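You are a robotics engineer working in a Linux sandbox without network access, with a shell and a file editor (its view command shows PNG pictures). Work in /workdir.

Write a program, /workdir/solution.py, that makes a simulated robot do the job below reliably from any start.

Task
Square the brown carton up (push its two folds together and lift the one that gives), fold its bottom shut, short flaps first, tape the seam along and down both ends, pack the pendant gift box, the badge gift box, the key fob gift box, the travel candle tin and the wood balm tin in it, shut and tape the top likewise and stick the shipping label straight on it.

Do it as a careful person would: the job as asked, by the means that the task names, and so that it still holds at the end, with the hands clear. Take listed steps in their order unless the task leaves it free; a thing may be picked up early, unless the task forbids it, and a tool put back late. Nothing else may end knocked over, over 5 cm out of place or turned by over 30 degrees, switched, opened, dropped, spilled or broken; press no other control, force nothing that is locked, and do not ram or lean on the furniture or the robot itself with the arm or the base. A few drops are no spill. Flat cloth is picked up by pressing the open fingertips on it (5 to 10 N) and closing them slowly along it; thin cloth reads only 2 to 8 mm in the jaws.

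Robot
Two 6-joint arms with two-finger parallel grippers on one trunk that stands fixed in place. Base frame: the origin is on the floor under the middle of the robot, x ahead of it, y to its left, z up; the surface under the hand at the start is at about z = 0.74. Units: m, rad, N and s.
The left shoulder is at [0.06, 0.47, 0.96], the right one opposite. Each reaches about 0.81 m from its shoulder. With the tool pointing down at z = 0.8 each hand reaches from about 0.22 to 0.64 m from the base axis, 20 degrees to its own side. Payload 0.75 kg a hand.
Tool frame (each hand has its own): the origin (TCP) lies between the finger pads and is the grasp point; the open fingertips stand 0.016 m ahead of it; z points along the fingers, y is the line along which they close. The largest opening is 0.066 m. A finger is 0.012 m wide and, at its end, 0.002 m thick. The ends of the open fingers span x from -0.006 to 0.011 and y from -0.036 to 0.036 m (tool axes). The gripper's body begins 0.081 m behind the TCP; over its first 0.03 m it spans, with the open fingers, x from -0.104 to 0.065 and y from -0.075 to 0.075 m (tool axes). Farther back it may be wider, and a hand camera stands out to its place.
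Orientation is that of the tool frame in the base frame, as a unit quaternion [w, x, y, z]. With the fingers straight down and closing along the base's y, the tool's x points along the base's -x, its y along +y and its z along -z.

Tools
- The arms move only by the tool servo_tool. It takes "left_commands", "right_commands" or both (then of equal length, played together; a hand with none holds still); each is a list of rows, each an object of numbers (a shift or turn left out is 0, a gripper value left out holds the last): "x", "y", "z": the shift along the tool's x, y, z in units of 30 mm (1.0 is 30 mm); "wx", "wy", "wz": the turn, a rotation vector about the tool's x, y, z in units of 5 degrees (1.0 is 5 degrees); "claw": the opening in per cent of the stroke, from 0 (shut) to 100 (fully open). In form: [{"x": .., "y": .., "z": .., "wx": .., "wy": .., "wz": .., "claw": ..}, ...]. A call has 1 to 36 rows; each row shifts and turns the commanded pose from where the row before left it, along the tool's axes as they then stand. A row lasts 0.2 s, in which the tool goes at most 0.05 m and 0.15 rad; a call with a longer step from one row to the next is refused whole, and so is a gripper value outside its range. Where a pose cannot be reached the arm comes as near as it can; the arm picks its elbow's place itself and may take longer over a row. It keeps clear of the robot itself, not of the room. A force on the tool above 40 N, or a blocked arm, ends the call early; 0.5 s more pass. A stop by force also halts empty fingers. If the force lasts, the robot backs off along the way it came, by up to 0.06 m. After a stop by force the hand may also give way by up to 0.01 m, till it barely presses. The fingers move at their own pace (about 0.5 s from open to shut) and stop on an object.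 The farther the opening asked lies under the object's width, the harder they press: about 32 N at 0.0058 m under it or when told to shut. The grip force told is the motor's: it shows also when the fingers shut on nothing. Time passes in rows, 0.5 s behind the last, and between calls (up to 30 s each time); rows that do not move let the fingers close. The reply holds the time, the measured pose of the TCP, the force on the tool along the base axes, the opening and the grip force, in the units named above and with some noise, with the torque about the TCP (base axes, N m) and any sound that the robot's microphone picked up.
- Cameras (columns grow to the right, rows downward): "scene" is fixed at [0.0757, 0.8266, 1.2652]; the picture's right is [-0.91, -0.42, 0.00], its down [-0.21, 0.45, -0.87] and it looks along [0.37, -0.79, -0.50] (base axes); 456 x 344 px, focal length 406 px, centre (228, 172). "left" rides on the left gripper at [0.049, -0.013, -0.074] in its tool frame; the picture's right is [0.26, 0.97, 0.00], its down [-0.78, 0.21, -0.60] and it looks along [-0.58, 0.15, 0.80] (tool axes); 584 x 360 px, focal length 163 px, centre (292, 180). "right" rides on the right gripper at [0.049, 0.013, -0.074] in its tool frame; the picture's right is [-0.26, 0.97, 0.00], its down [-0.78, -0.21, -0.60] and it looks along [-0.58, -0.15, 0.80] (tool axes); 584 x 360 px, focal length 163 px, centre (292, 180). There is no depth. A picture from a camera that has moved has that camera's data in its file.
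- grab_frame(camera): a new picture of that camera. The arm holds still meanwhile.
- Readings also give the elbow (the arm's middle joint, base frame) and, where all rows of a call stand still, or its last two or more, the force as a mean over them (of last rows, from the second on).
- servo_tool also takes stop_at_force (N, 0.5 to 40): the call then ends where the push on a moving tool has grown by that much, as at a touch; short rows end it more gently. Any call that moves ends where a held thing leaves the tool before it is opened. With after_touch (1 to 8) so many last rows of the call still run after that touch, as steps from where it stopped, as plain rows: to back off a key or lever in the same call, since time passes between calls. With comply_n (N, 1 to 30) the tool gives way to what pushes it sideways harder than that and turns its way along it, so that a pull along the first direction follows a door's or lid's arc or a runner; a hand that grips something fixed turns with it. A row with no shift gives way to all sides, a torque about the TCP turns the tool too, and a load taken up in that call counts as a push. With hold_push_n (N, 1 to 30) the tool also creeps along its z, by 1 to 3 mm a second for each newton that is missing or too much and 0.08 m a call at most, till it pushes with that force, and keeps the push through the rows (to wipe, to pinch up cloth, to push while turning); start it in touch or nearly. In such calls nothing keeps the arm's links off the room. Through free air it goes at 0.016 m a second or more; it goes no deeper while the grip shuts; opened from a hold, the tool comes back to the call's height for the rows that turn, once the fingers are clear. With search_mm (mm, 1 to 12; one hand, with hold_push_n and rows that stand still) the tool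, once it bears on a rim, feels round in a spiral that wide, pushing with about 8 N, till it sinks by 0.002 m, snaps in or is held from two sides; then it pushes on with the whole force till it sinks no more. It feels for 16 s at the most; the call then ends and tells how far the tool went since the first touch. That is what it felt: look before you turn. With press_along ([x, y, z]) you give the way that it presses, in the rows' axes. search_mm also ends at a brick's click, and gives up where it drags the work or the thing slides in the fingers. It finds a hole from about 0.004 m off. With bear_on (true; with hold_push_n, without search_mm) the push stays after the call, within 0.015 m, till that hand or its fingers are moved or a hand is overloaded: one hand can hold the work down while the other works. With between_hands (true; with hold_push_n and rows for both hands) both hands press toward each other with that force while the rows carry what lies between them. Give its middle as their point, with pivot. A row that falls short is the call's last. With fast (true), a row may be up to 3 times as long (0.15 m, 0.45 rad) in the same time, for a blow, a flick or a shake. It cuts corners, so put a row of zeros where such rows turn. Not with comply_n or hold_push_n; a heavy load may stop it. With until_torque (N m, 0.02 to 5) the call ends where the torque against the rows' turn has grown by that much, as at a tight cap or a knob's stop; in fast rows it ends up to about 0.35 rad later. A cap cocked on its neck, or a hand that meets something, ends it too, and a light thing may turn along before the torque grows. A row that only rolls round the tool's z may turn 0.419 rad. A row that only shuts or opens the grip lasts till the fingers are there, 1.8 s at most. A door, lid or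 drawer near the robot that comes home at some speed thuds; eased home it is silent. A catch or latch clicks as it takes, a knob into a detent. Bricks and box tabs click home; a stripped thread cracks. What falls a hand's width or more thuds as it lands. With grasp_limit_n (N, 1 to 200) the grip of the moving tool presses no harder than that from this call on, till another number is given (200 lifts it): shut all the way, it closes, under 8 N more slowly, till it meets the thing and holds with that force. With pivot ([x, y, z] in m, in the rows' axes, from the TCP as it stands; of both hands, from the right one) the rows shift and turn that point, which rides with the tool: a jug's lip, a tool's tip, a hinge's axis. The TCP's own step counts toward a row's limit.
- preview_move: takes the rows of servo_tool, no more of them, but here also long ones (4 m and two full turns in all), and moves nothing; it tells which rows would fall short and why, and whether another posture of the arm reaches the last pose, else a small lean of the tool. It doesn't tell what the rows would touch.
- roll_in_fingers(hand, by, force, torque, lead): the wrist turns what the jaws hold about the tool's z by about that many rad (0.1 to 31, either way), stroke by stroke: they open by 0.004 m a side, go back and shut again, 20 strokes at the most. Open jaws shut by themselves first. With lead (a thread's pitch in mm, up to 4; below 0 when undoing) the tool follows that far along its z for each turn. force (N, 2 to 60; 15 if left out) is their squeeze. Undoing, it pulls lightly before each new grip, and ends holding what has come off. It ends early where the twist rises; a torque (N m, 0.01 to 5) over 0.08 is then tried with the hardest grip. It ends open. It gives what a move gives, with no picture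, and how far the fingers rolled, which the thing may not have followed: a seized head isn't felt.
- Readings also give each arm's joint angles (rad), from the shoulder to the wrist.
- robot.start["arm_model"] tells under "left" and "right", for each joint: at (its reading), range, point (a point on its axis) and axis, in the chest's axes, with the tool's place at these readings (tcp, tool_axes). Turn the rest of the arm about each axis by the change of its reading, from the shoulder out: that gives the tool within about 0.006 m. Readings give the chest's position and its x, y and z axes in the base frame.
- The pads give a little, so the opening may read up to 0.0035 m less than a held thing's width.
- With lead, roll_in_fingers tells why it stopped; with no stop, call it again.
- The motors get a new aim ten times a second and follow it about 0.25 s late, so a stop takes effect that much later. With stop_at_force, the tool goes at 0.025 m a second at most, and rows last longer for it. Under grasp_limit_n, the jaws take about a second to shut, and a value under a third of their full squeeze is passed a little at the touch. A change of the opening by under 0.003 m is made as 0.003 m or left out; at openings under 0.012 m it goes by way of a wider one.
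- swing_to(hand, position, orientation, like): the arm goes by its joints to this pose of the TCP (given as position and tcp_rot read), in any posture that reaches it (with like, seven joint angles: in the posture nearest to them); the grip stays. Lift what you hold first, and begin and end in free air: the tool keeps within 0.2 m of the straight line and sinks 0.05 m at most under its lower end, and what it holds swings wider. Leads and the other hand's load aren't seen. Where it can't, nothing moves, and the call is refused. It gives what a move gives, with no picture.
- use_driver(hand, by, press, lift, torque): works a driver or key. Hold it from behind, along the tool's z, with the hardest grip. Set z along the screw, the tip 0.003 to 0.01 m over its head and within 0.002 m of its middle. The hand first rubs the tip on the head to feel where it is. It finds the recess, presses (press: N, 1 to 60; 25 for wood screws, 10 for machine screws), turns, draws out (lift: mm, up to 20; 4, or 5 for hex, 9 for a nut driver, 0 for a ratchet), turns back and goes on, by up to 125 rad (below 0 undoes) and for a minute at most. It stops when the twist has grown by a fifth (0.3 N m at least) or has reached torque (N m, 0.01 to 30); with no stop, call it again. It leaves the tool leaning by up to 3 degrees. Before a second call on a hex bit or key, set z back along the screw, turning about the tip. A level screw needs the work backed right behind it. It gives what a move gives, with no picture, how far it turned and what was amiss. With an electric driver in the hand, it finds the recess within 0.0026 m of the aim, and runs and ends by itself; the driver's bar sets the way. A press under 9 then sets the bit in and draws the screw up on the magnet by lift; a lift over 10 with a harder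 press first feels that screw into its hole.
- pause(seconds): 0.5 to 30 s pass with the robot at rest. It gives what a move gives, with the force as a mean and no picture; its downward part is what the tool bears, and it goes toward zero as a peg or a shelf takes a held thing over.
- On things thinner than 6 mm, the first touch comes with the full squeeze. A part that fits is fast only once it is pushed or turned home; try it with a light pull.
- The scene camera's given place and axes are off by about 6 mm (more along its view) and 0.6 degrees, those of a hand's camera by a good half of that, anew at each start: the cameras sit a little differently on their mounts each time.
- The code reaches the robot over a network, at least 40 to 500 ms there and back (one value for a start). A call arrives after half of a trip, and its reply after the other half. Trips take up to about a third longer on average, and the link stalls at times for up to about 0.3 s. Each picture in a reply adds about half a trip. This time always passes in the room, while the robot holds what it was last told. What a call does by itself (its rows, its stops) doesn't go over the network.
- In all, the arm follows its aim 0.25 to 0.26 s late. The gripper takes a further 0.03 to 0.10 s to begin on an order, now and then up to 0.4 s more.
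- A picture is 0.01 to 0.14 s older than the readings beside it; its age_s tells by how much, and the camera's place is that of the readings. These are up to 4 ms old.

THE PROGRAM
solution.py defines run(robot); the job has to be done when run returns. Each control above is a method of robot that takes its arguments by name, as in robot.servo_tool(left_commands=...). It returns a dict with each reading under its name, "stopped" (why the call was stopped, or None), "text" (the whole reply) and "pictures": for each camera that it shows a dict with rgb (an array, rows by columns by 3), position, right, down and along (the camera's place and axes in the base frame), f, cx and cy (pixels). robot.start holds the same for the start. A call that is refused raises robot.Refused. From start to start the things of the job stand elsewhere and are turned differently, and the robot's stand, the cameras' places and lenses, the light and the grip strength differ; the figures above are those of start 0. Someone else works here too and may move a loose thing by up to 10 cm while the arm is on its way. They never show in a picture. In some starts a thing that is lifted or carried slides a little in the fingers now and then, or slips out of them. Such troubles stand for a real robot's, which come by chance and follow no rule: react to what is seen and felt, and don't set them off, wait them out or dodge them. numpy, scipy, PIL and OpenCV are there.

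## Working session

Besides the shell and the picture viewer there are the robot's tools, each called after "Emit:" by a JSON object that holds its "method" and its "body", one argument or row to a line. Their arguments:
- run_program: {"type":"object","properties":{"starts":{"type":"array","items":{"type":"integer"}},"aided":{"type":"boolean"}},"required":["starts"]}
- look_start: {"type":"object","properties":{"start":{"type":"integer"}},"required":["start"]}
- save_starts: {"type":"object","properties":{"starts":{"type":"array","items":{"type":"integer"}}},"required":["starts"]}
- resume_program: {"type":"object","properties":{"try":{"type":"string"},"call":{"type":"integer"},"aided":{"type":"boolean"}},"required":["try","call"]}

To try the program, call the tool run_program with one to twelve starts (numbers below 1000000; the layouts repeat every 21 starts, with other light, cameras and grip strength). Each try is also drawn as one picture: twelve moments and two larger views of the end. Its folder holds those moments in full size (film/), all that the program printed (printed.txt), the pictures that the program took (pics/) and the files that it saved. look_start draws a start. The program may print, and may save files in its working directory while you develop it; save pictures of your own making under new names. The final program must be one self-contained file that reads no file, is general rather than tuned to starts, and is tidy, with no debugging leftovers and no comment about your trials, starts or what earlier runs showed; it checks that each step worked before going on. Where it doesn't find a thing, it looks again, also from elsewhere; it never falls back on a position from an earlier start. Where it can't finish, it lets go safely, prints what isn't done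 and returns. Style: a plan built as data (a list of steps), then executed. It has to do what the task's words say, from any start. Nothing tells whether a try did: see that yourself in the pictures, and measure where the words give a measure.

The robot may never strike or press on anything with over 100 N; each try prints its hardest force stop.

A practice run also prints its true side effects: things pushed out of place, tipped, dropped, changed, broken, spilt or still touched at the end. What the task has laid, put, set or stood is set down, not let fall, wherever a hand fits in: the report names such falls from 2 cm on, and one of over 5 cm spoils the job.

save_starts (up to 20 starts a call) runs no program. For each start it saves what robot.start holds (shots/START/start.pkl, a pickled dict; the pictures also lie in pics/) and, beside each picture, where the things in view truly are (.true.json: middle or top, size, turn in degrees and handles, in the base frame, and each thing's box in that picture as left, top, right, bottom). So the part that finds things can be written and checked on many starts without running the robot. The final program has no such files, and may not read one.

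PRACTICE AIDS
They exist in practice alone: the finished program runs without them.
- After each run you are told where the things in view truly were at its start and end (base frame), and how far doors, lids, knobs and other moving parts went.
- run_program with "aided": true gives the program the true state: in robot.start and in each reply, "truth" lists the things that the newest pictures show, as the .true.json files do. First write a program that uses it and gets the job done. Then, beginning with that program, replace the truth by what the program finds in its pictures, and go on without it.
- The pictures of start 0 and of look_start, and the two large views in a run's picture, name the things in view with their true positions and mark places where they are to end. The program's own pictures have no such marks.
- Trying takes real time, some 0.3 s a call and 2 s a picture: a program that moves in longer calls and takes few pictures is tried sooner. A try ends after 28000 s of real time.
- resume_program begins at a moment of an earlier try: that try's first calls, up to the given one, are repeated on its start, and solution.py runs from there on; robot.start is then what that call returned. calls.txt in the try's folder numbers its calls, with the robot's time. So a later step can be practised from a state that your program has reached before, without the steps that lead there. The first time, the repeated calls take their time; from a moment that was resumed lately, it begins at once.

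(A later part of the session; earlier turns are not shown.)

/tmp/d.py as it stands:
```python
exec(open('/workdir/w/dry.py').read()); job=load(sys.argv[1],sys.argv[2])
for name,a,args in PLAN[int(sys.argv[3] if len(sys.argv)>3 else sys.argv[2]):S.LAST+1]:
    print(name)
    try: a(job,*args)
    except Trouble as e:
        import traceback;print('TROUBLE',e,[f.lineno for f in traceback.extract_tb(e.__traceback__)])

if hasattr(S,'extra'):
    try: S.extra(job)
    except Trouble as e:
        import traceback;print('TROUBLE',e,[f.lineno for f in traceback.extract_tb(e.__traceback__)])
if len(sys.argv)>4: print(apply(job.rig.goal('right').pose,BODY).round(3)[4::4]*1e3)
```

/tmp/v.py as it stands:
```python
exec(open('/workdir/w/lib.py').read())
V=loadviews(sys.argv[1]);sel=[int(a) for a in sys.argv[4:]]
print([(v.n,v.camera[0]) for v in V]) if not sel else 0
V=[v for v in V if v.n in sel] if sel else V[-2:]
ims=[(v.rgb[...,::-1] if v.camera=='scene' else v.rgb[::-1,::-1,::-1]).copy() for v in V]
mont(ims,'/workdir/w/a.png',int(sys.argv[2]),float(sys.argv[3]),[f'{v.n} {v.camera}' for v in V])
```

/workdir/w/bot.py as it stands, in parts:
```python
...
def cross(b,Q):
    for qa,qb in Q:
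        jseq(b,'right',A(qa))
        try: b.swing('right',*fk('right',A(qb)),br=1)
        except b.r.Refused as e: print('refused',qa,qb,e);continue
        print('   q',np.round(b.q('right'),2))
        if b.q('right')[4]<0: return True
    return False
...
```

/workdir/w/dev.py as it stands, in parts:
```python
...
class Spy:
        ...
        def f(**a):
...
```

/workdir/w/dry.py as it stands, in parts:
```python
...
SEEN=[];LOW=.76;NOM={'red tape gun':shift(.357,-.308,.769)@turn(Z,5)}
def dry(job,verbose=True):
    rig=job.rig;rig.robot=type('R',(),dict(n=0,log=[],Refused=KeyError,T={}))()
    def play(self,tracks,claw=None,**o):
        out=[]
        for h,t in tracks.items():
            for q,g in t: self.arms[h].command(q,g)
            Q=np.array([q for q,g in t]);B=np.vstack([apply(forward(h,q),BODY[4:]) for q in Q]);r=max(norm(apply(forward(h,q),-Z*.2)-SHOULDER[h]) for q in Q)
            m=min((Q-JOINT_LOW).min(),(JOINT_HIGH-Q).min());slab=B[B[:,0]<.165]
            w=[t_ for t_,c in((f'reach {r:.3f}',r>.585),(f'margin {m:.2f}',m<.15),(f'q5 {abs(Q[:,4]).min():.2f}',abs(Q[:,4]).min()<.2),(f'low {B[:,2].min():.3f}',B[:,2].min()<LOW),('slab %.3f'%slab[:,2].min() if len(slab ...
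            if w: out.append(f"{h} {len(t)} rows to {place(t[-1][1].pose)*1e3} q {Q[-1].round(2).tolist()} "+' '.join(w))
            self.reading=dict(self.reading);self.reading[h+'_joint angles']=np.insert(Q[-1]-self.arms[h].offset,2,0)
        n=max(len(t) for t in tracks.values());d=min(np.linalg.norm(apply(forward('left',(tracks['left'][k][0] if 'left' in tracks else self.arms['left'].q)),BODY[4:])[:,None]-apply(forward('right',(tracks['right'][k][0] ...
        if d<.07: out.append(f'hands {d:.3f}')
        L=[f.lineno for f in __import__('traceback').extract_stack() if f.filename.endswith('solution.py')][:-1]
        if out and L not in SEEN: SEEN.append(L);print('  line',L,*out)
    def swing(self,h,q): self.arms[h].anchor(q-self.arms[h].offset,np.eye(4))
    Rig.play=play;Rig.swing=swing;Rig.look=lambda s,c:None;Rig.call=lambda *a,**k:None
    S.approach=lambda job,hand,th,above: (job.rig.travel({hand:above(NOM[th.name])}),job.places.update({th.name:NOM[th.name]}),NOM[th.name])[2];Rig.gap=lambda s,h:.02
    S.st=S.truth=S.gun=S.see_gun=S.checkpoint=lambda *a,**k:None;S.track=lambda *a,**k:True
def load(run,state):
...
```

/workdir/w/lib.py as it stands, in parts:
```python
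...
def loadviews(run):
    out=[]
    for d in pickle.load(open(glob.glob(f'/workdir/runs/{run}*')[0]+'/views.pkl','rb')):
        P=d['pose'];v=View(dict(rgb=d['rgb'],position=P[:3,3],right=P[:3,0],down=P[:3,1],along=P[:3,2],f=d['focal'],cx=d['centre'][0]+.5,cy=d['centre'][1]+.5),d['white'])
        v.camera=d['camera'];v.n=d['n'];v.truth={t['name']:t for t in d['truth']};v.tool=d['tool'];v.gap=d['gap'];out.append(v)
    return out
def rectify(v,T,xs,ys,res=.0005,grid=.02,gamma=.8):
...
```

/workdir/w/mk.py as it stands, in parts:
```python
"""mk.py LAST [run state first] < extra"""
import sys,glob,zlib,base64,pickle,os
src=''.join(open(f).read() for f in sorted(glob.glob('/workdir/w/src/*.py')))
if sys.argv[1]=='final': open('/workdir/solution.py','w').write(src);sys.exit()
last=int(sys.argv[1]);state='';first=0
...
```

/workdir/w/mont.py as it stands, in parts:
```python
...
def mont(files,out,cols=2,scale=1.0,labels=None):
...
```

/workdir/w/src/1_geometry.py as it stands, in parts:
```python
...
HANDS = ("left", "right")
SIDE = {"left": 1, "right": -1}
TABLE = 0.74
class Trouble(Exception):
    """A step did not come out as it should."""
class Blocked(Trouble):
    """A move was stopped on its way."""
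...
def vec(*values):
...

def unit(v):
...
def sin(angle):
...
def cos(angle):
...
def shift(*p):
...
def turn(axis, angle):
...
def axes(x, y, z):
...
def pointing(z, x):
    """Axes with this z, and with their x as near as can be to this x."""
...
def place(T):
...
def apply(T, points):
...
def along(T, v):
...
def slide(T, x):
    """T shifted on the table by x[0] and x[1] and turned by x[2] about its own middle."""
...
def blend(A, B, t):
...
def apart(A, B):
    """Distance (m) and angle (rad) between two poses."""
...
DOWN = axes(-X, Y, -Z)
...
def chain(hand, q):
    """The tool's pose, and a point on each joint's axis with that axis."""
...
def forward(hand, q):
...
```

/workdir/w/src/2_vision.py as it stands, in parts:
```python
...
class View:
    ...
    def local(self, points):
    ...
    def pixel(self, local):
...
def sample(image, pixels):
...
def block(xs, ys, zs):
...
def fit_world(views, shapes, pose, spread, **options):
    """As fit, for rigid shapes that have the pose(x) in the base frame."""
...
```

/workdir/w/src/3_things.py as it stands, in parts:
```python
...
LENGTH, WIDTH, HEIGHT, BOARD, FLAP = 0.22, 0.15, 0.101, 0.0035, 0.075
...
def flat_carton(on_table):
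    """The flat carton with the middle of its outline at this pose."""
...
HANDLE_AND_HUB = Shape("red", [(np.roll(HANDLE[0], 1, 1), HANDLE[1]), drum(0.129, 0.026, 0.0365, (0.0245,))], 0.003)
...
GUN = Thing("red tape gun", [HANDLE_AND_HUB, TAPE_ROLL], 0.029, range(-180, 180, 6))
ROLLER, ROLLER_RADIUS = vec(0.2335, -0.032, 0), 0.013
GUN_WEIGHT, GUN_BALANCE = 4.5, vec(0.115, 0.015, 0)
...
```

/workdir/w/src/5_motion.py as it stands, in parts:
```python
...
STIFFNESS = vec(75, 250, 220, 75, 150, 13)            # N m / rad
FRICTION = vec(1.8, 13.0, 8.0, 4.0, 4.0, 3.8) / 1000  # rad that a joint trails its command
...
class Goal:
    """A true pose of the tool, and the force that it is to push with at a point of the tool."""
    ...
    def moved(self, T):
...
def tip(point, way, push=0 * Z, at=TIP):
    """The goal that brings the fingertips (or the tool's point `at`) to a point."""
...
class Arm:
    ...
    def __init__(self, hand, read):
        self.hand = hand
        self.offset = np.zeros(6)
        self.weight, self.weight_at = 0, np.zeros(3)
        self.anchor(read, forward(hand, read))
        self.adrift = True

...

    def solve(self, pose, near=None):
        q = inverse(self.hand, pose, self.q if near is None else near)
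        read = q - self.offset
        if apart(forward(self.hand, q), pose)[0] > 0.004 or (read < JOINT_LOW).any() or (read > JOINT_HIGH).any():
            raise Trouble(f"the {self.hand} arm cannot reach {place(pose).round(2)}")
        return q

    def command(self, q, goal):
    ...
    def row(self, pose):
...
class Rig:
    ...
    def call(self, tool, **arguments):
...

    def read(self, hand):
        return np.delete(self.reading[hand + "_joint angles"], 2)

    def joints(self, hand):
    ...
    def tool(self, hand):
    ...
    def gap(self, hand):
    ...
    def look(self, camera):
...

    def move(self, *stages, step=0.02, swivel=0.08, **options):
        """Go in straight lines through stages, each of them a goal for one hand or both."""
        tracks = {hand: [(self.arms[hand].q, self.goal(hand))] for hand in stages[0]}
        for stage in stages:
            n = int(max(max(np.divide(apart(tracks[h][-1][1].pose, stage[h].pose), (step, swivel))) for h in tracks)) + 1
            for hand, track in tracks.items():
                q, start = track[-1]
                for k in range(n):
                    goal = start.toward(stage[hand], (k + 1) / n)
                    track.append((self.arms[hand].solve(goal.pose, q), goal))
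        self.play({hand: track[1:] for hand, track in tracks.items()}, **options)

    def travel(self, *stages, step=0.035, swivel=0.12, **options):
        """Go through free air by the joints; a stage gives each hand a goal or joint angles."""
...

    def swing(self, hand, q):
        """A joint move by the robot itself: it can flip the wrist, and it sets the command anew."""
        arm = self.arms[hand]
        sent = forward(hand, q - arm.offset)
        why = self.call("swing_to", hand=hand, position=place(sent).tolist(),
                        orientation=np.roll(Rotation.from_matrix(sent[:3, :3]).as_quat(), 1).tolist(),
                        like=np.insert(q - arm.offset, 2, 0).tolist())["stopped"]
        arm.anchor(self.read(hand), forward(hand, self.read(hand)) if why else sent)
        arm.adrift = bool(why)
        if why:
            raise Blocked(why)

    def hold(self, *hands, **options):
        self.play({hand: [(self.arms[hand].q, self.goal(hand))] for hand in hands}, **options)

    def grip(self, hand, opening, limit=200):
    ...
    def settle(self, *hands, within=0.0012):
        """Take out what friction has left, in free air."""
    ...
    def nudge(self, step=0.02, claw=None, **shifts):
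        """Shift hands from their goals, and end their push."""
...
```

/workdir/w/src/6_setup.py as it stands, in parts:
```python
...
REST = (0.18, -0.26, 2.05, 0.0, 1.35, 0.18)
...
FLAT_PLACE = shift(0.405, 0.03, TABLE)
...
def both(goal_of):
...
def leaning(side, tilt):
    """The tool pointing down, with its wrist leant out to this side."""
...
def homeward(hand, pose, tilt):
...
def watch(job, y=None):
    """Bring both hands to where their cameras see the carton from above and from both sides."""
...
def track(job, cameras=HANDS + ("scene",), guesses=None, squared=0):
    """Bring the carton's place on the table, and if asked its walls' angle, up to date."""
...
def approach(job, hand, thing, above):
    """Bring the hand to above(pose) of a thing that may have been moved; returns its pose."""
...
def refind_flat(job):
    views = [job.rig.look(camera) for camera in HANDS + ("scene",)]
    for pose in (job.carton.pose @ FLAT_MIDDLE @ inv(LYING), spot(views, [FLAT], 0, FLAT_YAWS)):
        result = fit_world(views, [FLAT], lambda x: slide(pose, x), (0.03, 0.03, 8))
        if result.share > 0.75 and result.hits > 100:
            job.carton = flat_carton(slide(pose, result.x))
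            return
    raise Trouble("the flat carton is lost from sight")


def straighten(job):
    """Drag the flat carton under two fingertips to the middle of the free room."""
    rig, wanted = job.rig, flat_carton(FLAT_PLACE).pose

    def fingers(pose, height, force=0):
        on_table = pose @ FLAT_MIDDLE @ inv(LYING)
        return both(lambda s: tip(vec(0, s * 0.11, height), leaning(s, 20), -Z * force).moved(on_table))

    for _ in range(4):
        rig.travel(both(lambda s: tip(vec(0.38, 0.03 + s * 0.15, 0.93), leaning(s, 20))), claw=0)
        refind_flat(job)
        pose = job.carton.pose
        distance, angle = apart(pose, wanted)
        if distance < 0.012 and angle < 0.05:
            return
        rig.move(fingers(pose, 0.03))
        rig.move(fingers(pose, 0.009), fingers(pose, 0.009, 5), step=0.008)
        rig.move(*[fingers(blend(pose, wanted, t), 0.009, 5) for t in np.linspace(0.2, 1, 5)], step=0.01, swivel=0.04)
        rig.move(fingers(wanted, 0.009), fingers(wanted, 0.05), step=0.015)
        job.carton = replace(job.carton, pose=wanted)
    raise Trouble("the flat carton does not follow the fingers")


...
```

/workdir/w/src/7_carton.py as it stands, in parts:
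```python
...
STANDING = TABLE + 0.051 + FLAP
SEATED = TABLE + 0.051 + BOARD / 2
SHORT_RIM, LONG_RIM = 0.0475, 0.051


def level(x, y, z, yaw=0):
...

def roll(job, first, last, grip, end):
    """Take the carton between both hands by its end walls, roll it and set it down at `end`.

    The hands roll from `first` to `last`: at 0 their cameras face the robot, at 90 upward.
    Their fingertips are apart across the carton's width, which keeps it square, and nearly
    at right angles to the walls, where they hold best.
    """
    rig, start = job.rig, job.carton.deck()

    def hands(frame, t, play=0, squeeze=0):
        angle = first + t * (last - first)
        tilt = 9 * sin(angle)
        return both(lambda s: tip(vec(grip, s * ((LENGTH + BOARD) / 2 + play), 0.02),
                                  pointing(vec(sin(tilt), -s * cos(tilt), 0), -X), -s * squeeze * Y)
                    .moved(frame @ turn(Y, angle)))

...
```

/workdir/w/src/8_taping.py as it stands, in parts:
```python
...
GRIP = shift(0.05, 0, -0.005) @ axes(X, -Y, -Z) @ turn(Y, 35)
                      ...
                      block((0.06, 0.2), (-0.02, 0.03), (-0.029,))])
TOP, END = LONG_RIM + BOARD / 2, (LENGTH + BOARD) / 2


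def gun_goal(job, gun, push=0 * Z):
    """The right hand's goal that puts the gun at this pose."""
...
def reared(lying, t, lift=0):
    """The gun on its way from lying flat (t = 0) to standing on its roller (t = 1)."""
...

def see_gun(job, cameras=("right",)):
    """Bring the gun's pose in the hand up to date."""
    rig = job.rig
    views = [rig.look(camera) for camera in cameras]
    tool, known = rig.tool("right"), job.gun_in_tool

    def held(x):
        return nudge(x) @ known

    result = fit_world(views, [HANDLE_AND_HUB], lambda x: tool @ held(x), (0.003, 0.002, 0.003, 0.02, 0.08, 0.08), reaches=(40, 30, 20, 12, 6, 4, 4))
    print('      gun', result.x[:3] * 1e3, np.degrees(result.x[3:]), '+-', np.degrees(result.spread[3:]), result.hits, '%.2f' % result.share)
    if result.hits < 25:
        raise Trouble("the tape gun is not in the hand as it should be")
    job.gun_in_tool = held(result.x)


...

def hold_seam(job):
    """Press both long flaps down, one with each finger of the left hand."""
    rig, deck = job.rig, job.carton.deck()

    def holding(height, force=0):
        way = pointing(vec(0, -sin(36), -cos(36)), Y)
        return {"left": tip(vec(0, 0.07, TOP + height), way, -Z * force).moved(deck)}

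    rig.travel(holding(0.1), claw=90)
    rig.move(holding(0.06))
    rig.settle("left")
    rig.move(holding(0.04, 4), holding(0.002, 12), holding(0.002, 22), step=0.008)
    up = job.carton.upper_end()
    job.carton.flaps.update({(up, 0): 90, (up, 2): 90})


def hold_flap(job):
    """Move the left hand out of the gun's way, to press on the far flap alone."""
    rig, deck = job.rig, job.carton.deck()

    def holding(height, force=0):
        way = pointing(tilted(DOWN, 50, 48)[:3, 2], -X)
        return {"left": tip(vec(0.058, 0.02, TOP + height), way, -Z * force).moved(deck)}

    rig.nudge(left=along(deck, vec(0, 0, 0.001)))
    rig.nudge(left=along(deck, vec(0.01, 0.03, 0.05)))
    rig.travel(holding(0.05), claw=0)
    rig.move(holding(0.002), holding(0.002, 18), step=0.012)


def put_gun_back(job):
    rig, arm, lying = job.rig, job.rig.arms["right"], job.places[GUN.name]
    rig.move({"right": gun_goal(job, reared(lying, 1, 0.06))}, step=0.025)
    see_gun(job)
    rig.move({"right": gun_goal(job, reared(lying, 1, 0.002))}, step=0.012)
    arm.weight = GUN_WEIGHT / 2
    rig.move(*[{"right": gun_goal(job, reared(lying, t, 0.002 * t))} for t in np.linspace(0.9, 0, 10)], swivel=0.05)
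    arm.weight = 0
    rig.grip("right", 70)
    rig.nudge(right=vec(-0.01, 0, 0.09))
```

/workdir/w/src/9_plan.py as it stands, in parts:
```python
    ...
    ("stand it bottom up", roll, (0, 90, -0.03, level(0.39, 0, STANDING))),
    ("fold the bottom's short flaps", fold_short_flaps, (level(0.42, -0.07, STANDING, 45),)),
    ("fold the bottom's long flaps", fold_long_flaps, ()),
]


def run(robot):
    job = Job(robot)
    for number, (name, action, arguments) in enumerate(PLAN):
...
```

Emit:
{"method": "resume_program", "body": {
  "try": "070_start14",
  "call": 239,
  "aided": true
}}

```text
start 14: the program ran to its end; ended at 468 s after 36 calls; force stops 1, the hardest at 40 N; side effects: none; picture: runs/071_start14/film.png
truly, at the start (base frame, m): brown carton middle [0.425, 0.105, 0.742], turned -90.0 degrees; pendant gift box middle [0.31, 0.295, 0.753], turned -86.0 degrees; brown carton inside top [0.38, 0.105, 0.818], turned -90.0 degrees; badge gift box middle [0.315, 0.39, 0.756], turned -96.0 degrees; key fob gift box middle [0.395, 0.3, 0.751], turned -93.0 degrees; travel candle tin middle [0.405, 0.4, 0.759], turned -90.0 degrees; wood balm tin middle [0.435, -0.39, 0.752], turned -90.0 degrees; shipping label middle [0.54, 0.34, 0.815], turned -90.0 degrees; brown carton back bottom flap middle [0.336, -0.045, 0.751], turned to 0.0 degrees (shut 90.0, open 0.0); brown carton right bottom flap middle [0.34, -0.08, 0.744], turned to -0.0 degrees (shut 90.0, open 0.0); brown carton front bottom flap middle [0.336, 0.105, 0.742], turned to 0.0 degrees (shut 90.0, open 0.0); brown carton back wall middle [0.425, -0.045, 0.751], turned to 178.0 degrees (shut 90.0, open 0.0); brown carton left bottom flap middle [0.34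, 0.14, 0.748], turned to 0.0 degrees (shut 90.0, open 0.0); brown carton left wall middle [0.425, 0.14, 0.748], turned to 2.0 degrees (shut 90.0, open 0.0); brown carton back top flap middle [0.514, -0.045, 0.751], turned to 0.0 degrees (shut 90.0, open 0.0); label feeder middle [0.566, 0.34, 0.777], turned -90.0 degrees
truly, at the end (base frame, m): brown carton middle [0.357, -0.13, 0.866], turned -45.0 degrees; pendant gift box middle [0.31, 0.295, 0.753], turned -86.0 degrees; brown carton inside top [0.411, -0.075, 0.911], turned -45.0 degrees; badge gift box middle [0.315, 0.39, 0.756], turned -96.0 degrees; key fob gift box middle [0.395, 0.3, 0.751], turned -93.0 degrees; travel candle tin middle [0.405, 0.4, 0.759], turned -90.0 degrees; wood balm tin middle [0.435, -0.39, 0.752], turned -90.0 degrees; shipping label middle [0.54, 0.34, 0.815], turned -90.0 degrees; brown carton right bottom flap middle [0.467, -0.128, 0.91], turned to 95.3 degrees (shut 90.0, open 0.0); brown carton left bottom flap middle [0.36, -0.026, 0.909], turned to 95.7 degrees (shut 90.0, open 0.0); brown carton right wall middle [0.493, -0.156, 0.866], turned to 87.4 degrees (shut 90.0, open 0.0); brown carton left wall middle [0.334, 0.001, 0.866], turned to 87.4 degrees (shut 90.0, open 0.0); brown carton back bottom flap middle [0.443, -0.052, 0.917], turned to 90.4 degrees (shut 90.0, open 0.0); brown carton front bottom flap middle [0.384, -0.102, 0.917], turned to 90.3 degrees (shut 90.0, open 0.0); brown carton right top flap middle [0.493, -0.156, 0.782], turned to -0.0 degrees (shut 90.0, open 0.0); brown carton back wall middle [0.47, -0.025, 0.866], turned to 92.6 degrees (shut 90.0, open 0.0)
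truly, parts that move: brown carton back bottom flap turns from 90 (shut) to 0 (open) degrees: 0 at the start, 0 to 90.5 on the way, 90.4 at the end; brown carton right bottom flap turns from 90 (shut) to 0 (open) degrees: -0 at the start, -0 to 95.3 on the way, 95.3 at the end; brown carton front bottom flap turns from 90 (shut) to 0 (open) degrees: 0 at the start, 0 to 90.5 on the way, 90.3 at the end; brown carton back wall turns from 90 (shut) to 0 (open) degrees: 178 at the start, 92.6 to 178 on the way, 92.6 at the end; brown carton left bottom flap turns from 90 (shut) to 0 (open) degrees: 0 at the start, 0 to 95.7 on the way, 95.7 at the end; brown carton left wall turns from 90 (shut) to 0 (open) degrees: 2 at the start, 2 to 87.4 on the way, 87.4 at the end; brown carton back top flap turns from 90 (shut) to 0 (open) degrees: 0 at the start, 0 to 0 on the way, 0 at the end; brown carton left top flap turns from 90 (shut) to 0 (open) degrees: 0 at the start, 0 to 0 on the way, 0 at the end
clock: 401.2
left_position: [0.4434, -0.004, 0.9323]
left_tcp_rot: [-0.087, -0.284, 0.865, -0.404]
left_wrist_force: [-1.9, 0.4, 2.6]
left_ft_torque: [0.01, -0.01, -0.02]
left_finger_gap: 0.0
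left_grip_force: 16.4
left_joint angles: [0.723, 0.576, 0.0, 1.389, 0.911, 0.7, 0.777]
left_elbow: [0.22, 0.329, 1.1792]
right_position: [0.2428, 0.1105, 0.9322]
right_tcp_rot: [0.491, -0.479, 0.674, -0.275]
right_wrist_force: [0.8, -10.8, -3.8]
right_ft_torque: [0.28, 0.29, 0.16]
right_finger_gap: 0.0238
right_grip_force: 20.8
right_joint angles: [1.574, 0.916, 0.0, 0.958, -1.236, 1.368, 0.691]
right_elb
   197  l miss [ 0.4  1.4 -1.4] [-0.2  0.1  0.1] F [-1.9  0.4  2.6] g0 r miss [0. 0. 0.] [ 0. -0. -0.] F [  0.8 -10.8  -3.8] g24
      gun [ 0.9 -0.2  0.8] [-1.7  0.2  7.9] +- [0.7 1.2 0.4] 106 0.74
   G 198  at -9,136,-117 e-t 3,1,1 t53 l2 y4 miss 0,0,0 F -7,-8,-4 g23.8
   G 200  at 2,142,-32 e-t 3,2,1 t54 l-0 y-0 miss 6,2,18 F 2,1,-9 g23.8
   200  l miss [ 0.4  1.4 -1.4] [-0.2  0.1  0.1] F [0.1 0.5 0. ] g0 r miss [ 3.   5.4 18.3] [ 0.9 -1.5  0.3] F [ 0.2  2.1 -9. ] g24
   G 202  at 2,142,-31 e-t 3,3,0 t50 l-0 y-0 miss 6,3,19 F 10,11,-4 g23.8
      gun [ 0.2 -0.  -1.8] [-1.3  0.2  0.1] +- [0.6 1.2 0.4] 115 0.77
      gun [ 0.1  0.  -0.8] [-0.4 -0.1 -0.1] +- [0.6 1.  0.3] 115 0.77
   G 204  at 3,141,-32 e-t -2,7,-1 t49 l0 y-1 miss 6,3,19 F 10,11,-4 g23.8
   G 206  at 7,126,-36 e-t -2,6,1 t46 l-1 y0 miss 5,1,20 F 10,9,-4 g23.8
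   G 208  at 6,125,-34 e-t -1,8,-0 t43 l-1 y0 miss 6,2,20 F 10,9,-4 g23.8
   G 210  at 6,127,-35 e-t -1,6,0 t39 l-1 y0 miss 5,2,20 F 10,8,-5 g23.8
   G 212  at 6,127,-35 e-t -0,8,0 t35 l-1 y-0 miss 6,4,21 F 10,9,-4 g23.8
   G 214  at 6,129,-34 e-t -1,7,0 t31 l-1 y-0 miss 6,5,21 F 9,8,-3 g23.8
    # 216 heard: snap
   G 217  at 4,152,65 e-t -1,8,-0 t31 l-1 y-1 miss 4,2,25 F -9,-9,-10 g23.8
      gun [-0.1  0.4  2.4] [-0.  -5.3 -6. ] +- [0.7 0.8 0.4] 96 0.80
   G 228  at -15,-290,-150 e-t -19,1,114 t90 l90 y0 miss 9,0,19 F 3,-1,-4 g45.8
   >> 233  c [413.8 -77.5 866.1] yaw 44.7 est-true [ 1.6  3.1 -0.1] 0.5 sq 87.5 wall 87.4 bb 90 lb 96 fb 90 rb 95
```

```bash
cd /workdir; python3 /tmp/v.py 071 2 1.5 231 232 233
```

```text
(no output)
```

View /workdir/w/a.png

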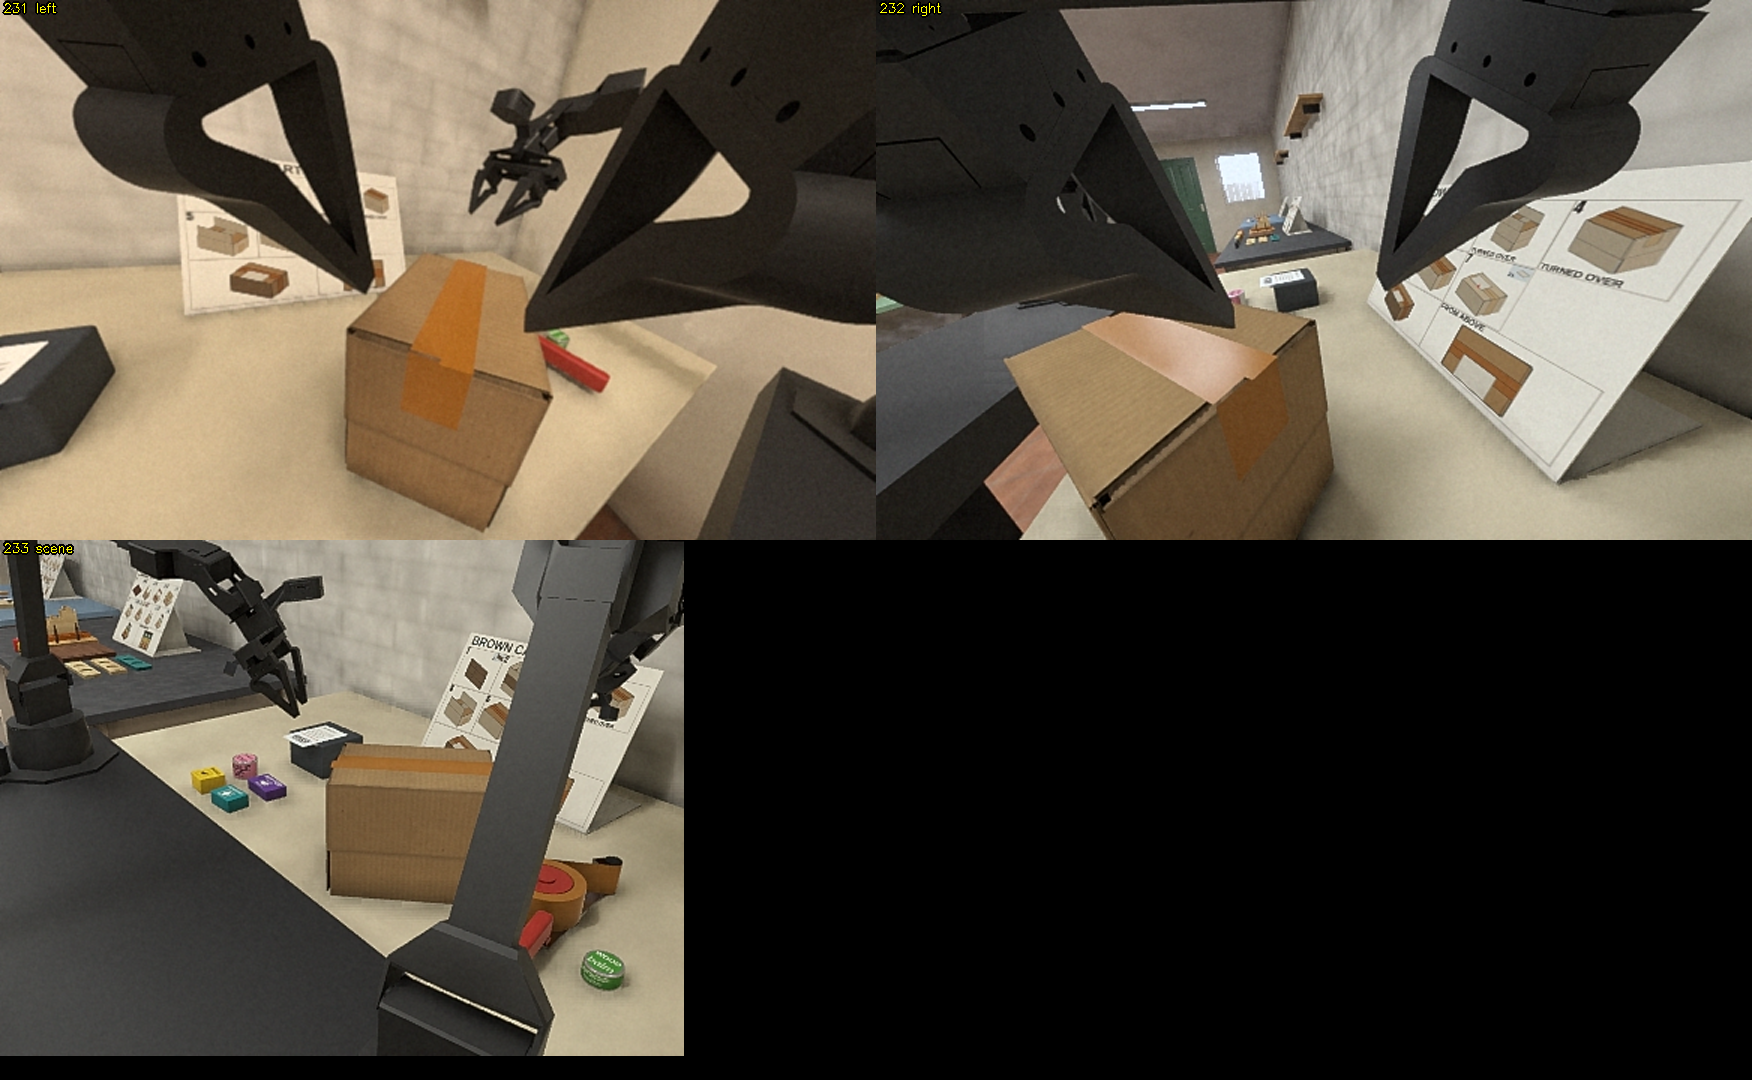

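```bash
cd /workdir; cat > /tmp/a.py <<'E'
exec(open('/workdir/w/lib.py').read())
V={v.n:v for v in loadviews('071')}
deck=level(.4138,-.0775,.866,44.7)
ims=[]
for n,s in((231,1),(232,-1)):
    v=V[n]
    T=deck@shift(0,s*END,TOP)@axes(X,Z,-Y);ims.append(rectify(v,T,(-.085,.085),(-.11,.02),grid=.01*2))
    for d in np.arange(.005,.07,.006):
        P=apply(T,np.array([[x,-d,0] for x in(-.045,0,.045)]));px=v.pixel(v.local(P))[None]
        print('%2.0f'%(d*1e3),sample(v.u,px)[0],sample(v.v,px)[0],sample(v.bright,px)[0])
    T=deck@shift(0,0,TOP)@turn(Z,90);ims.append(rectify(v,T,(-.12,.12),(-.065,.065),grid=.02))
mont(ims,'/workdir/w/a.png',2,1)
E
python3 /tmp/a.py
```

```text
 5 [0.14 0.34 0.17] [0.13 0.49 0.17] [0.57 0.71 0.56]
11 [0.16 0.37 0.17] [0.2  0.62 0.2 ] [0.66 0.73 0.61]
17 [0.17 0.37 0.18] [0.2  0.65 0.21] [0.7  0.74 0.64]
23 [0.18 0.35 0.19] [0.2  0.62 0.23] [0.69 0.74 0.63]
29 [0.18 0.38 0.2 ] [0.21 0.66 0.21] [0.7  0.73 0.64]
35 [0.18 0.36 0.18] [0.21 0.64 0.24] [0.69 0.75 0.63]
41 [0.18 0.38 0.19] [0.22 0.63 0.21] [0.69 0.75 0.63]
47 [0.17 0.36 0.18] [0.21 0.62 0.23] [0.71 0.74 0.63]
53 [0.18 0.36 0.19] [0.21 0.64 0.23] [0.71 0.74 0.64]
59 [0.18 0.35 0.2 ] [0.24 0.63 0.25] [0.69 0.75 0.64]
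65 [0.17 0.3  0.19] [0.23 0.45 0.22] [0.69 0.72 0.65]
 5 [0.23 0.37 0.18] [0.27 0.5  0.27] [0.46 0.55 0.43]
11 [0.22 0.36 0.19] [0.3  0.58 0.28] [0.5  0.54 0.5 ]
17 [0.22 0.38 0.21] [0.31 0.54 0.3 ] [0.49 0.54 0.5 ]
23 [0.21 0.38 0.19] [0.3  0.5  0.29] [0.49 0.55 0.51]
29 [0.23 0.38 0.19] [0.3  0.52 0.29] [0.49 0.54 0.5 ]
35 [0.22 0.38 0.2 ] [0.28 0.5  0.3 ] [0.49 0.54 0.5 ]
41 [0.24 0.37 0.22] [0.27 0.54 0.32] [0.48 0.54 0.5 ]
47 [0.24 0.38 0.21] [0.31 0.54 0.26] [0.49 0.54 0.51]
53 [0.24 0.37 0.18] [0.31 0.48 0.31] [0.48 0.53 0.51]
59 [0.24 0.28 0.22] [0.27 0.37 0.27] [0.49 0.51 0.5 ]
65 [0.24 0.22 0.21] [0.3  0.3  0.29] [0.48 0.48 0.5 ]
```

View /workdir/w/a.png

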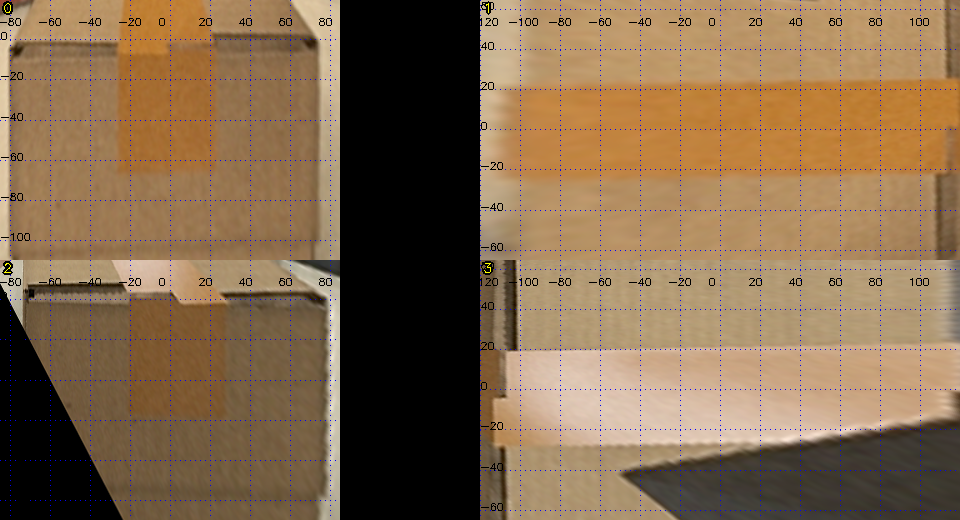

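```bash
cd /workdir; python3 - <<'E'
p='w/src/5_motion.py';s=open(p).read()
a=s.index('    def play(self');b=s.index('    def move(self')
s=s[:a]+'''    def send(self, tracks, claw, **options):
        """Send tracks as rows; returns why the robot stopped, if it did."""
        poses = {hand: [self.arms[hand].command(*step) for step in track] for hand, track in tracks.items()}
        rows = {hand: [] for hand in tracks}
        for step in zip(*poses.values()):
            ends = {hand: (self.arms[hand].sent, pose) for hand, pose in zip(poses, step)}
            parts = int(max(max(np.divide(apart(*pair), (0.045, 0.14))) for pair in ends.values())) + 1
            for hand, pair in ends.items():
                rows[hand] += [self.arms[hand].row(blend(*pair, (k + 1) / parts)) for k in range(parts)]
        for hand, opening in claw.items():
            if opening is not None:
                rows[hand][0]["claw"] = float(opening)
        for first in range(0, max(map(len, rows.values())), 36):
            commands = {hand + "_commands": rows[hand][first:first + 36] for hand in rows}
            why = self.call("servo_tool", **commands, **options)["stopped"]
            if why:
                return why

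    def play(self, tracks, claw=None, **options):
        """Play, for each hand, a list of (joint angles, goal); the lists are equally long.

        Joint friction alone can read as a force stop, so a move is taken up once more after one.
        """
        claw = claw if isinstance(claw, dict) else dict.fromkeys(tracks, claw)
        for _ in range(2):
            idle = {hand: (arm.q, arm.goal) for hand, arm in self.arms.items()}
            why = self.send(tracks, claw, **options)
            if not why:
                return
            for hand in HANDS:
                self.swing(hand, self.joints(hand))
            distances = sum(norm([q - self.joints(hand) for q, _ in track], axis=1) for hand, track in tracks.items())
            tracks = {hand: tracks.get(hand, [idle[hand]] * len(distances))[distances.argmin():] for hand in HANDS}
        raise Blocked(why)

'''+s[b:]
a=s.index('    def swing(self');b=s.index('    def hold(self')
s=s[:a]+'''    def swing(self, hand, q):
        """A joint move by the robot itself: it can flip the wrist, and it sets the command anew."""
        arm = self.arms[hand]
        arm.anchor(q)
        arm.sent = arm.command(q, arm.goal)
        why = self.call("swing_to", hand=hand, position=place(arm.sent).tolist(),
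                        orientation=np.roll(Rotation.from_matrix(arm.sent[:3, :3]).as_quat(), 1).tolist(),
                        like=np.insert(q - arm.offset, 2, 0).tolist())["stopped"]
        if why:
            arm.anchor(self.joints(hand))
            raise Blocked(why)

'''+s[b:]
a=s.index('        self.anchor(read, forward(hand, read))');b=s.index('    def solve(self')
s=s[:a]+'''        self.anchor(read)

    def anchor(self, q):
        self.q = self.strained = q
        self.goal = Goal(forward(self.hand, q))
        self.sent = forward(self.hand, q - self.offset)
        self.slack, self.trim = np.zeros(6), np.zeros(6)

'''+s[b:]
s=s.replace('''    def read(self, hand):''','''    def heard(self, sound):
        """Whether this sound has come since it was last asked."""
        heard, self.sounds = any(sound in line for line in self.sounds), []
        return heard

    def read(self, hand):''')
open(p,'w').write(s)

p='w/src/6_setup.py';s=open(p).read()
a=s.index('def straighten');b=s.index('PAD = ')
s=s[:a]+'''def drag(job, start, end, reach, height, force):
    """Press a fingertip of each hand on the carton, and drag it from one level frame to another."""
    rig = job.rig

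    def fingers(frame, lift, force=0):
        return both(lambda s: tip(vec(0, s * reach, height + lift), leaning(s, 20), -Z * force).moved(frame))

    rig.travel(fingers(start, 0.05), claw=0)
    rig.move(fingers(start, 0.015), fingers(start, 0), fingers(start, 0, force), step=0.008)
    rig.move(*[fingers(blend(start, end, t), 0, force) for t in np.linspace(0.1, 1, 10)], step=0.01, swivel=0.04)
    rig.move(fingers(end, 0), fingers(end, 0.04), step=0.015)
    job.carton = replace(job.carton, pose=end @ inv(start) @ job.carton.pose)


def straighten(job):
    """Bring the flat carton to the middle of the free room."""
    for _ in range(4):
        job.rig.travel(both(lambda s: tip(vec(0.38, 0.03 + s * 0.15, 0.93), leaning(s, 20))), claw=0)
        on_table = refind_flat(job)
        distance, angle = apart(on_table, FLAT_PLACE)
        if distance < 0.012 and angle < 0.05:
            return
        drag(job, on_table, FLAT_PLACE, 0.11, 0.009, 5)
    raise Trouble("the flat carton does not follow the fingers")


'''+s[b:]
s=s.replace('''            job.carton = flat_carton(slide(pose, result.x))
            return
''','''            job.carton = flat_carton(slide(pose, result.x))
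            return slide(pose, result.x)
''')
open(p,'w').write(s)

p='w/src/7_carton.py';s=open(p).read()
s=s.replace('''SHORT_RIM, LONG_RIM = 0.0475, 0.051
''','''ON_ITS_SIDE = TABLE + WIDTH / 2 + BOARD
SHORT_RIM, LONG_RIM = 0.0475, 0.051
TOP, END = LONG_RIM + BOARD / 2, (LENGTH + BOARD) / 2
''')
s=s.replace("s * ((LENGTH + BOARD) / 2 + play)","s * (END + play)")
s=s.replace('''def roll(job''','''def slew(job, end):
    """Bring the shut carton to another place on the table."""
    for _ in range(3):
        drag(job, job.carton.deck(), end, 0.092, TOP, 5)
        watch(job)
        track(job)
        distance, angle = apart(job.carton.deck(), end)
        if distance < 0.015 and angle < 0.1:
            return
    raise Trouble("the carton does not follow the fingers")


def roll(job''')
open(p,'w').write(s)

p='w/src/8_taping.py';s=open(p).read()
s=s.replace("TOP, END = LONG_RIM + BOARD / 2, (LENGTH + BOARD) / 2\n","")
a=s.index('def see_gun');b=s.index('def hold_seam')
s=s[:a]+'''def see_gun(job):
    """Bring the gun's pose in the hand up to date."""
    rig, known = job.rig, job.gun_in_tool
    result = fit_world([rig.look("right")], [HANDLE_AND_HUB], lambda x: rig.tool("right") @ nudge(x) @ known,
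                       (0.003, 0.002, 0.003, 0.02, 0.08, 0.08), reaches=(40, 30, 20, 12, 6, 4, 4))
    if result.hits < 40:
        raise Trouble("the tape gun is not in the hand as it should be")
    job.gun_in_tool = nudge(result.x) @ known


def take_gun(job):
    """Grip the handle and rear the gun up on its roller, since it would twist out if lifted flat."""
    rig, arm = job.rig, job.rig.arms["right"]
    lying = approach(job, "right", GUN, lambda pose: Goal(shift(0.09 * Z) @ pose @ GRIP))
    rig.move({"right": Goal(shift(0.03 * Z) @ lying @ GRIP)}, claw=62)
    rig.settle("right")
    rig.move({"right": Goal(lying @ GRIP)}, step=0.01)
    rig.settle("right")
    rig.grip("right", 0)
    if not 0.015 < rig.gap("right") < 0.026:
        raise Trouble("the hand has missed the tape gun")
    job.gun_in_tool = inv(rig.tool("right")) @ lying
    see_gun(job)
    arm.weight, arm.weight_at = GUN_WEIGHT / 2, apply(job.gun_in_tool, GUN_BALANCE)
    rig.move(*[{"right": gun_goal(job, reared(lying, t, 0.002 * t))} for t in np.linspace(0.1, 1, 10)], swivel=0.05)
    arm.weight = GUN_WEIGHT
    rig.move({"right": gun_goal(job, reared(lying, 1, 0.05))})
    see_gun(job)


def put_gun_back(job):
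    rig, arm, lying = job.rig, job.rig.arms["right"], job.places[GUN.name]
    rig.move({"right": gun_goal(job, reared(lying, 1, 0.05))}, step=0.025)
    see_gun(job)
    rig.move({"right": gun_goal(job, reared(lying, 1, 0.002))}, step=0.012)
    arm.weight = GUN_WEIGHT / 2
    rig.move(*[{"right": gun_goal(job, reared(lying, t, 0.002 * t))} for t in np.linspace(0.9, 0, 10)], swivel=0.05)
    arm.weight, job.gun_in_tool = 0, None
    rig.grip("right", 70)
    rig.nudge(right=vec(-0.01, 0, 0.09))


@dataclass(frozen=True)
class Spot:
    """A point of the tape's way, in the carton's level frame, and how far the gun leans ahead there.

    `facing` is 0 on the first end wall, 90 on top and 180 on the last.
    """
    along_seam: float
    height: float
    facing: float
    lean: float

    def point(self):
        return vec(0, self.along_seam, self.height)

    def normal(self):
        return vec(0, -cos(self.facing), sin(self.facing))


FIRST_WALL = [Spot(-END, TOP - depth, 0, lean) for depth, lean in ((0.047, -56), (0.027, -62), (0.008, -64))]
FIRST_EDGE = [Spot(-END, TOP, facing, lean) for facing, lean in ((0, -62), (30, -42), (60, -21), (90, 0))]
SEAM = [Spot(s, TOP, 90, max(0, 100 * s)) for s in np.linspace(-0.1, 0.1, 11)]
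LAST_EDGE = [Spot(END, TOP, facing, lean) for facing, lean in ((90, 10), (120, 27), (150, 44), (180, 60))]
LAST_WALL = [Spot(END, TOP - depth, 180, 60) for depth in (0.004, 0.027, 0.047)]


def rolling(job, spot, force=0, clear=0):
    """The stage with the roller pressed on a spot, or held clear of it."""
    deck, roller = job.carton.deck(), spot.point() + spot.normal() * (ROLLER_RADIUS + 0.001 + clear)
    gun = deck @ shift(roller) @ turn(X, -spot.lean) @ axes(-Z, -Y, -X) @ shift(-ROLLER)
    return {"right": gun_goal(job, gun, along(deck, -force * spot.normal()))}


def dab(job, spot):
    """Press the roller on a spot just hard enough for the tape to take: more would cock the gun."""
    rig = job.rig
    rig.move(rolling(job, spot, clear=0.008), step=0.01, swivel=0.06)
    see_gun(job)
    rig.move(rolling(job, spot, clear=0.008))
    rig.settle("right")
    rig.heard("rip")
    for force in range(1, 9):
        rig.move(rolling(job, spot, force), step=0.004)
        if rig.heard("rip"):
            break
    gun(job, "right", tag=f"f{force}")
    rig.move(rolling(job, spot), rolling(job, spot, clear=0.008), step=0.008)


def stroke(job, spots):
    """Roll the tape on along the top."""
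    rig = job.rig
    rig.move(rolling(job, spots[0], clear=0.008), step=0.015)
    see_gun(job)
    rig.move(rolling(job, spots[0], clear=0.008))
    rig.settle("right")
    rig.move(rolling(job, spots[0]), rolling(job, spots[0], 6), step=0.004); gun(job, "right")
    rig.move(*[rolling(job, spot, 6) for spot in spots[1:]], step=0.007); gun(job, "right")
    rig.move(rolling(job, spots[-1]), rolling(job, spots[-1], clear=0.008), step=0.008)


'''+s[b:]
a=s.index('def put_gun_back',s.index('def hold_flap'))
s=s[:a]+'''def cut(job):
    """Tip the gun back till its blade bites on the end wall, and draw it away."""
    rig, spot = job.rig, Spot(END, TOP - 0.062, 180, 33)
    rig.move(rolling(job, spot, clear=0.012), step=0.01, swivel=0.05)
    for force in range(0, 6):
        rig.move(rolling(job, spot, force), step=0.005); gun(job, "right", tag=f"cut{force}")
        if rig.heard("snap"):
            break
    rig.move(rolling(job, spot, clear=0.025), rolling(job, replace(spot, height=TOP + 0.05), clear=0.025), step=0.015)


def bare_spots(job):
    """Look at the seam from both ends; tape shows as a change of colour from the card beside it."""
    rig, deck = job.rig, job.carton.deck()
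    rig.travel({"left": REST, "right": REST}, claw=100)
    rig.travel({"left": tip(vec(0, 0.16, 0.1), pointing(vec(0, -0.4, -1), -Z)).moved(deck),
                "right": tip(vec(-0.01, -0.16, 0.12), pointing(vec(0.3, 0.3, -1), Y)).moved(deck)})
    views = [rig.look(hand) for hand in HANDS]

    def taped(spot, view):
        point = spot.point() - Z * 0.005 * (spot.facing != 90)
        if along(deck, spot.normal()) @ unit(place(view.pose) - apply(deck, point)) < 0.15:
            return False
        pixels = view.pixel(view.local(apply(deck, point + block((-0.045, -0.012, 0.012, 0.045), (0,), (0,)))))[None]
        colours = np.array([sample(image, pixels)[0] for image in (view.u, view.v, np.log(view.bright))])
        change = norm(colours[:, 1:3].mean(1) - colours[:, ::3].mean(1))
        print('%s%.2f' % (view.camera[0], change), end=' ')
        return change > 0.15 and colours[2].min() > -1.2

    return [spot for spot in FIRST_WALL + SEAM + LAST_WALL if not any([taped(spot, view) for view in views])]


def tape(job):
    """Lay a strip up one end wall, along the seam and down the other; go over what has not stuck."""
    rig, bare = job.rig, FIRST_WALL + SEAM + LAST_WALL
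    waiting = Spot(-END - 0.06, TOP + 0.02, 90, 0)
    for _ in range(3):
        hold_seam(job)
        take_gun(job)
        rig.move(rolling(job, waiting), step=0.025)
        rig.move(rolling(job, FIRST_WALL[0], clear=0.025), step=0.025)
        for spot in FIRST_WALL:
            if spot in bare:
                dab(job, spot)
        rig.move(*[rolling(job, spot, clear=0.01) for spot in FIRST_EDGE], swivel=0.06)
        stroke(job, SEAM[:6])
        hold_flap(job)
        stroke(job, SEAM[4:])
        rig.move(*[rolling(job, spot, clear=0.01) for spot in LAST_EDGE], swivel=0.06)
        for spot in LAST_WALL:
            if spot in bare:
                dab(job, spot)
        cut(job)
        rig.nudge(left=Z * 0.001)
        rig.nudge(left=vec(0, 0.1, 0.06))
        rig.travel({"left": REST})
        rig.move(rolling(job, SEAM[5], clear=0.04), rolling(job, waiting), step=0.025)
        put_gun_back(job)
        bare = bare_spots(job)
        if not bare:
            return
    raise Trouble("the tape does not stick all the way")

'''
open(p,'w').write(s)
p='w/src/9_plan.py';s=open(p).read()
s=s.replace('''level(0.42, -0.07, STANDING, 45),)),''','''level(0.425, -0.075, STANDING, 46),)),''')
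s=s.replace('''fold_long_flaps, ()),
''','''fold_long_flaps, ()),
    ("tape the bottom", tape, ()),
    ("turn the carton straight", slew, (level(0.41, 0, STANDING),)),
    ("lay it on its side", roll, (90, 0, -0.03, level(0.41, 0, ON_ITS_SIDE))),
    ("stand it on its bottom", roll, (0, -90, 0.03, level(0.41, 0.03, SEATED))),
''')
open(p,'w').write(s)
p='w/dry.py';s=open(p).read()
s=s.replace("self.arms[h].anchor(q-self.arms[h].offset,np.eye(4))","self.arms[h].anchor(q)")
s=s.replace("S.track=lambda","S.bare_spots0=S.bare_spots;S.bare_spots=lambda job:(TRY(S.bare_spots0,job),[])[1];S.track=lambda")
s=s.replace("def dry(","def TRY(f,*a):\n    try: f(*a)\n    except AttributeError: pass\nimport itertools\nSG=np.array(list(itertools.product((1,-1),repeat=6)))\ndef phantom(h,q):\n    T,p,l=chain(h,q);return norm(np.linalg.solve(np.c_[np.cross(l,place(T)-p),l],(SG*FRICTION*STIFFNESS).T)[:3],axis=0).max()\ndef dry(")
s=s.replace("(f'reach {r:.3f}',r>.585)","(f'reach {r:.3f} phantom {ph:.0f}',ph>31)").replace("            m=min((Q","            ph=max(phantom(h,q) for q in Q);m=min((Q")
open(p,'w').write(s)
E
python3 w/mk.py 9 065 6 </dev/null;python3 /tmp/d.py 065 6 | cut -c1-220
```

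```text
resume 065_start14 call 111
tape the bottom
  line [1275, 1196] hands 0.055
  line [1275, 1197] hands 0.055
  line [1276, 1224, 776] hands 0.058
  line [1276, 1225, 776] hands 0.058
  line [1276, 1226] hands 0.068
  line [1278] right 16 rows to [ 218.7  125.8 1038.2] q [1.62, 0.77, 0.92, -1.3, 1.35, 0.51] reach 0.567 phantom 33
  line [1281, 1175] right 1 rows to [ 220.1  124.4 1034.2] q [1.62, 0.77, 0.94, -1.3, 1.34, 0.52] reach 0.564 phantom 32
  line [1281, 1177] right 1 rows to [ 220.1  124.4 1034.2] q [1.62, 0.77, 0.94, -1.3, 1.34, 0.52] reach 0.564 phantom 32
  line [1281, 1181] right 3 rows to [ 225.8  118.8 1034.2] q [1.61, 0.74, 0.99, -1.31, 1.33, 0.54] reach 0.562 phantom 32
  line [1281, 1185] right 3 rows to [ 220.1  124.4 1034.2] q [1.62, 0.77, 0.94, -1.3, 1.34, 0.52] reach 0.564 phantom 32
  line [1282, 1238] right 10 rows to [ 257.5   87.2 1140.1] q [1.49, 0.47, 0.99, -0.97, 1.2, 0.54] reach 0.559 phantom 31
turn the carton straight
  line [979, 902] right 14 rows to [ 484.  -140.8  983.8] q [0.54, 0.77, 0.67, 0.35, 1.78, -0.19] reach 0.589 phantom 52
  line [979, 903] right 8 rows to [ 484.  -140.8  933.8] q [0.54, 0.76, 0.86, 0.34, 1.61, -0.25] reach 0.587 phantom 49
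  line [979, 904] right 20 rows to [413.  -97.5 933.8] q [0.71, 0.43, 1.44, 0.3, 1.06, 0.59] reach 0.569 phantom 35
lay it on its side
  line [1013] left 4 rows to [383.  127.8 836.5] q [0.41, 0.82, 2.01, 1.97, 1.45, -1.28] low 0.759 right 4 rows to [ 383.  -127.8  836.5] q [0.41, 0.82, 2.01, 1.97, 1.45, -1.28] low 0.759
  line [1014] left 13 rows to [383.  141.7 838.5] q [0.38, 0.8, 2.03, 1.93, 1.46, -1.29] low 0.759 right 13 rows to [ 383.  -141.7  838.5] q [0.38, 0.8, 2.03, 1.93, 1.46, -1.29] low 0.759
stand it on its bottom
```

```bash
cd /workdir; python3 - <<'E'
p='w/src/6_setup.py';s=open(p).read()
s=s.replace('''        return both(lambda s: tip(vec(0, s * reach, height + lift), leaning(s, 20), -Z * force).moved(frame))
''','''        tips = {hand: frame @ shift(0, SIDE[hand] * reach, height + lift) @ DOWN for hand in HANDS}
        return {hand: tip(place(pose), homeward(hand, pose, 28), -Z * force) for hand, pose in tips.items()}
''')
open(p,'w').write(s)
E
python3 w/mk.py 9 065 6 </dev/null;python3 /tmp/d.py 065 6 | cut -c1-220 | tail -5
```

```text
resume 065_start14 call 111
turn the carton straight
lay it on its side
  line [1014] left 4 rows to [383.  127.8 836.5] q [0.41, 0.82, 2.01, 1.97, 1.45, -1.28] low 0.759 right 4 rows to [ 383.  -127.8  836.5] q [0.41, 0.82, 2.01, 1.97, 1.45, -1.28] low 0.759
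  line [1015] left 13 rows to [383.  141.7 838.5] q [0.38, 0.8, 2.03, 1.93, 1.46, -1.29] low 0.759 right 13 rows to [ 383.  -141.7  838.5] q [0.38, 0.8, 2.03, 1.93, 1.46, -1.29] low 0.759
stand it on its bottom
```

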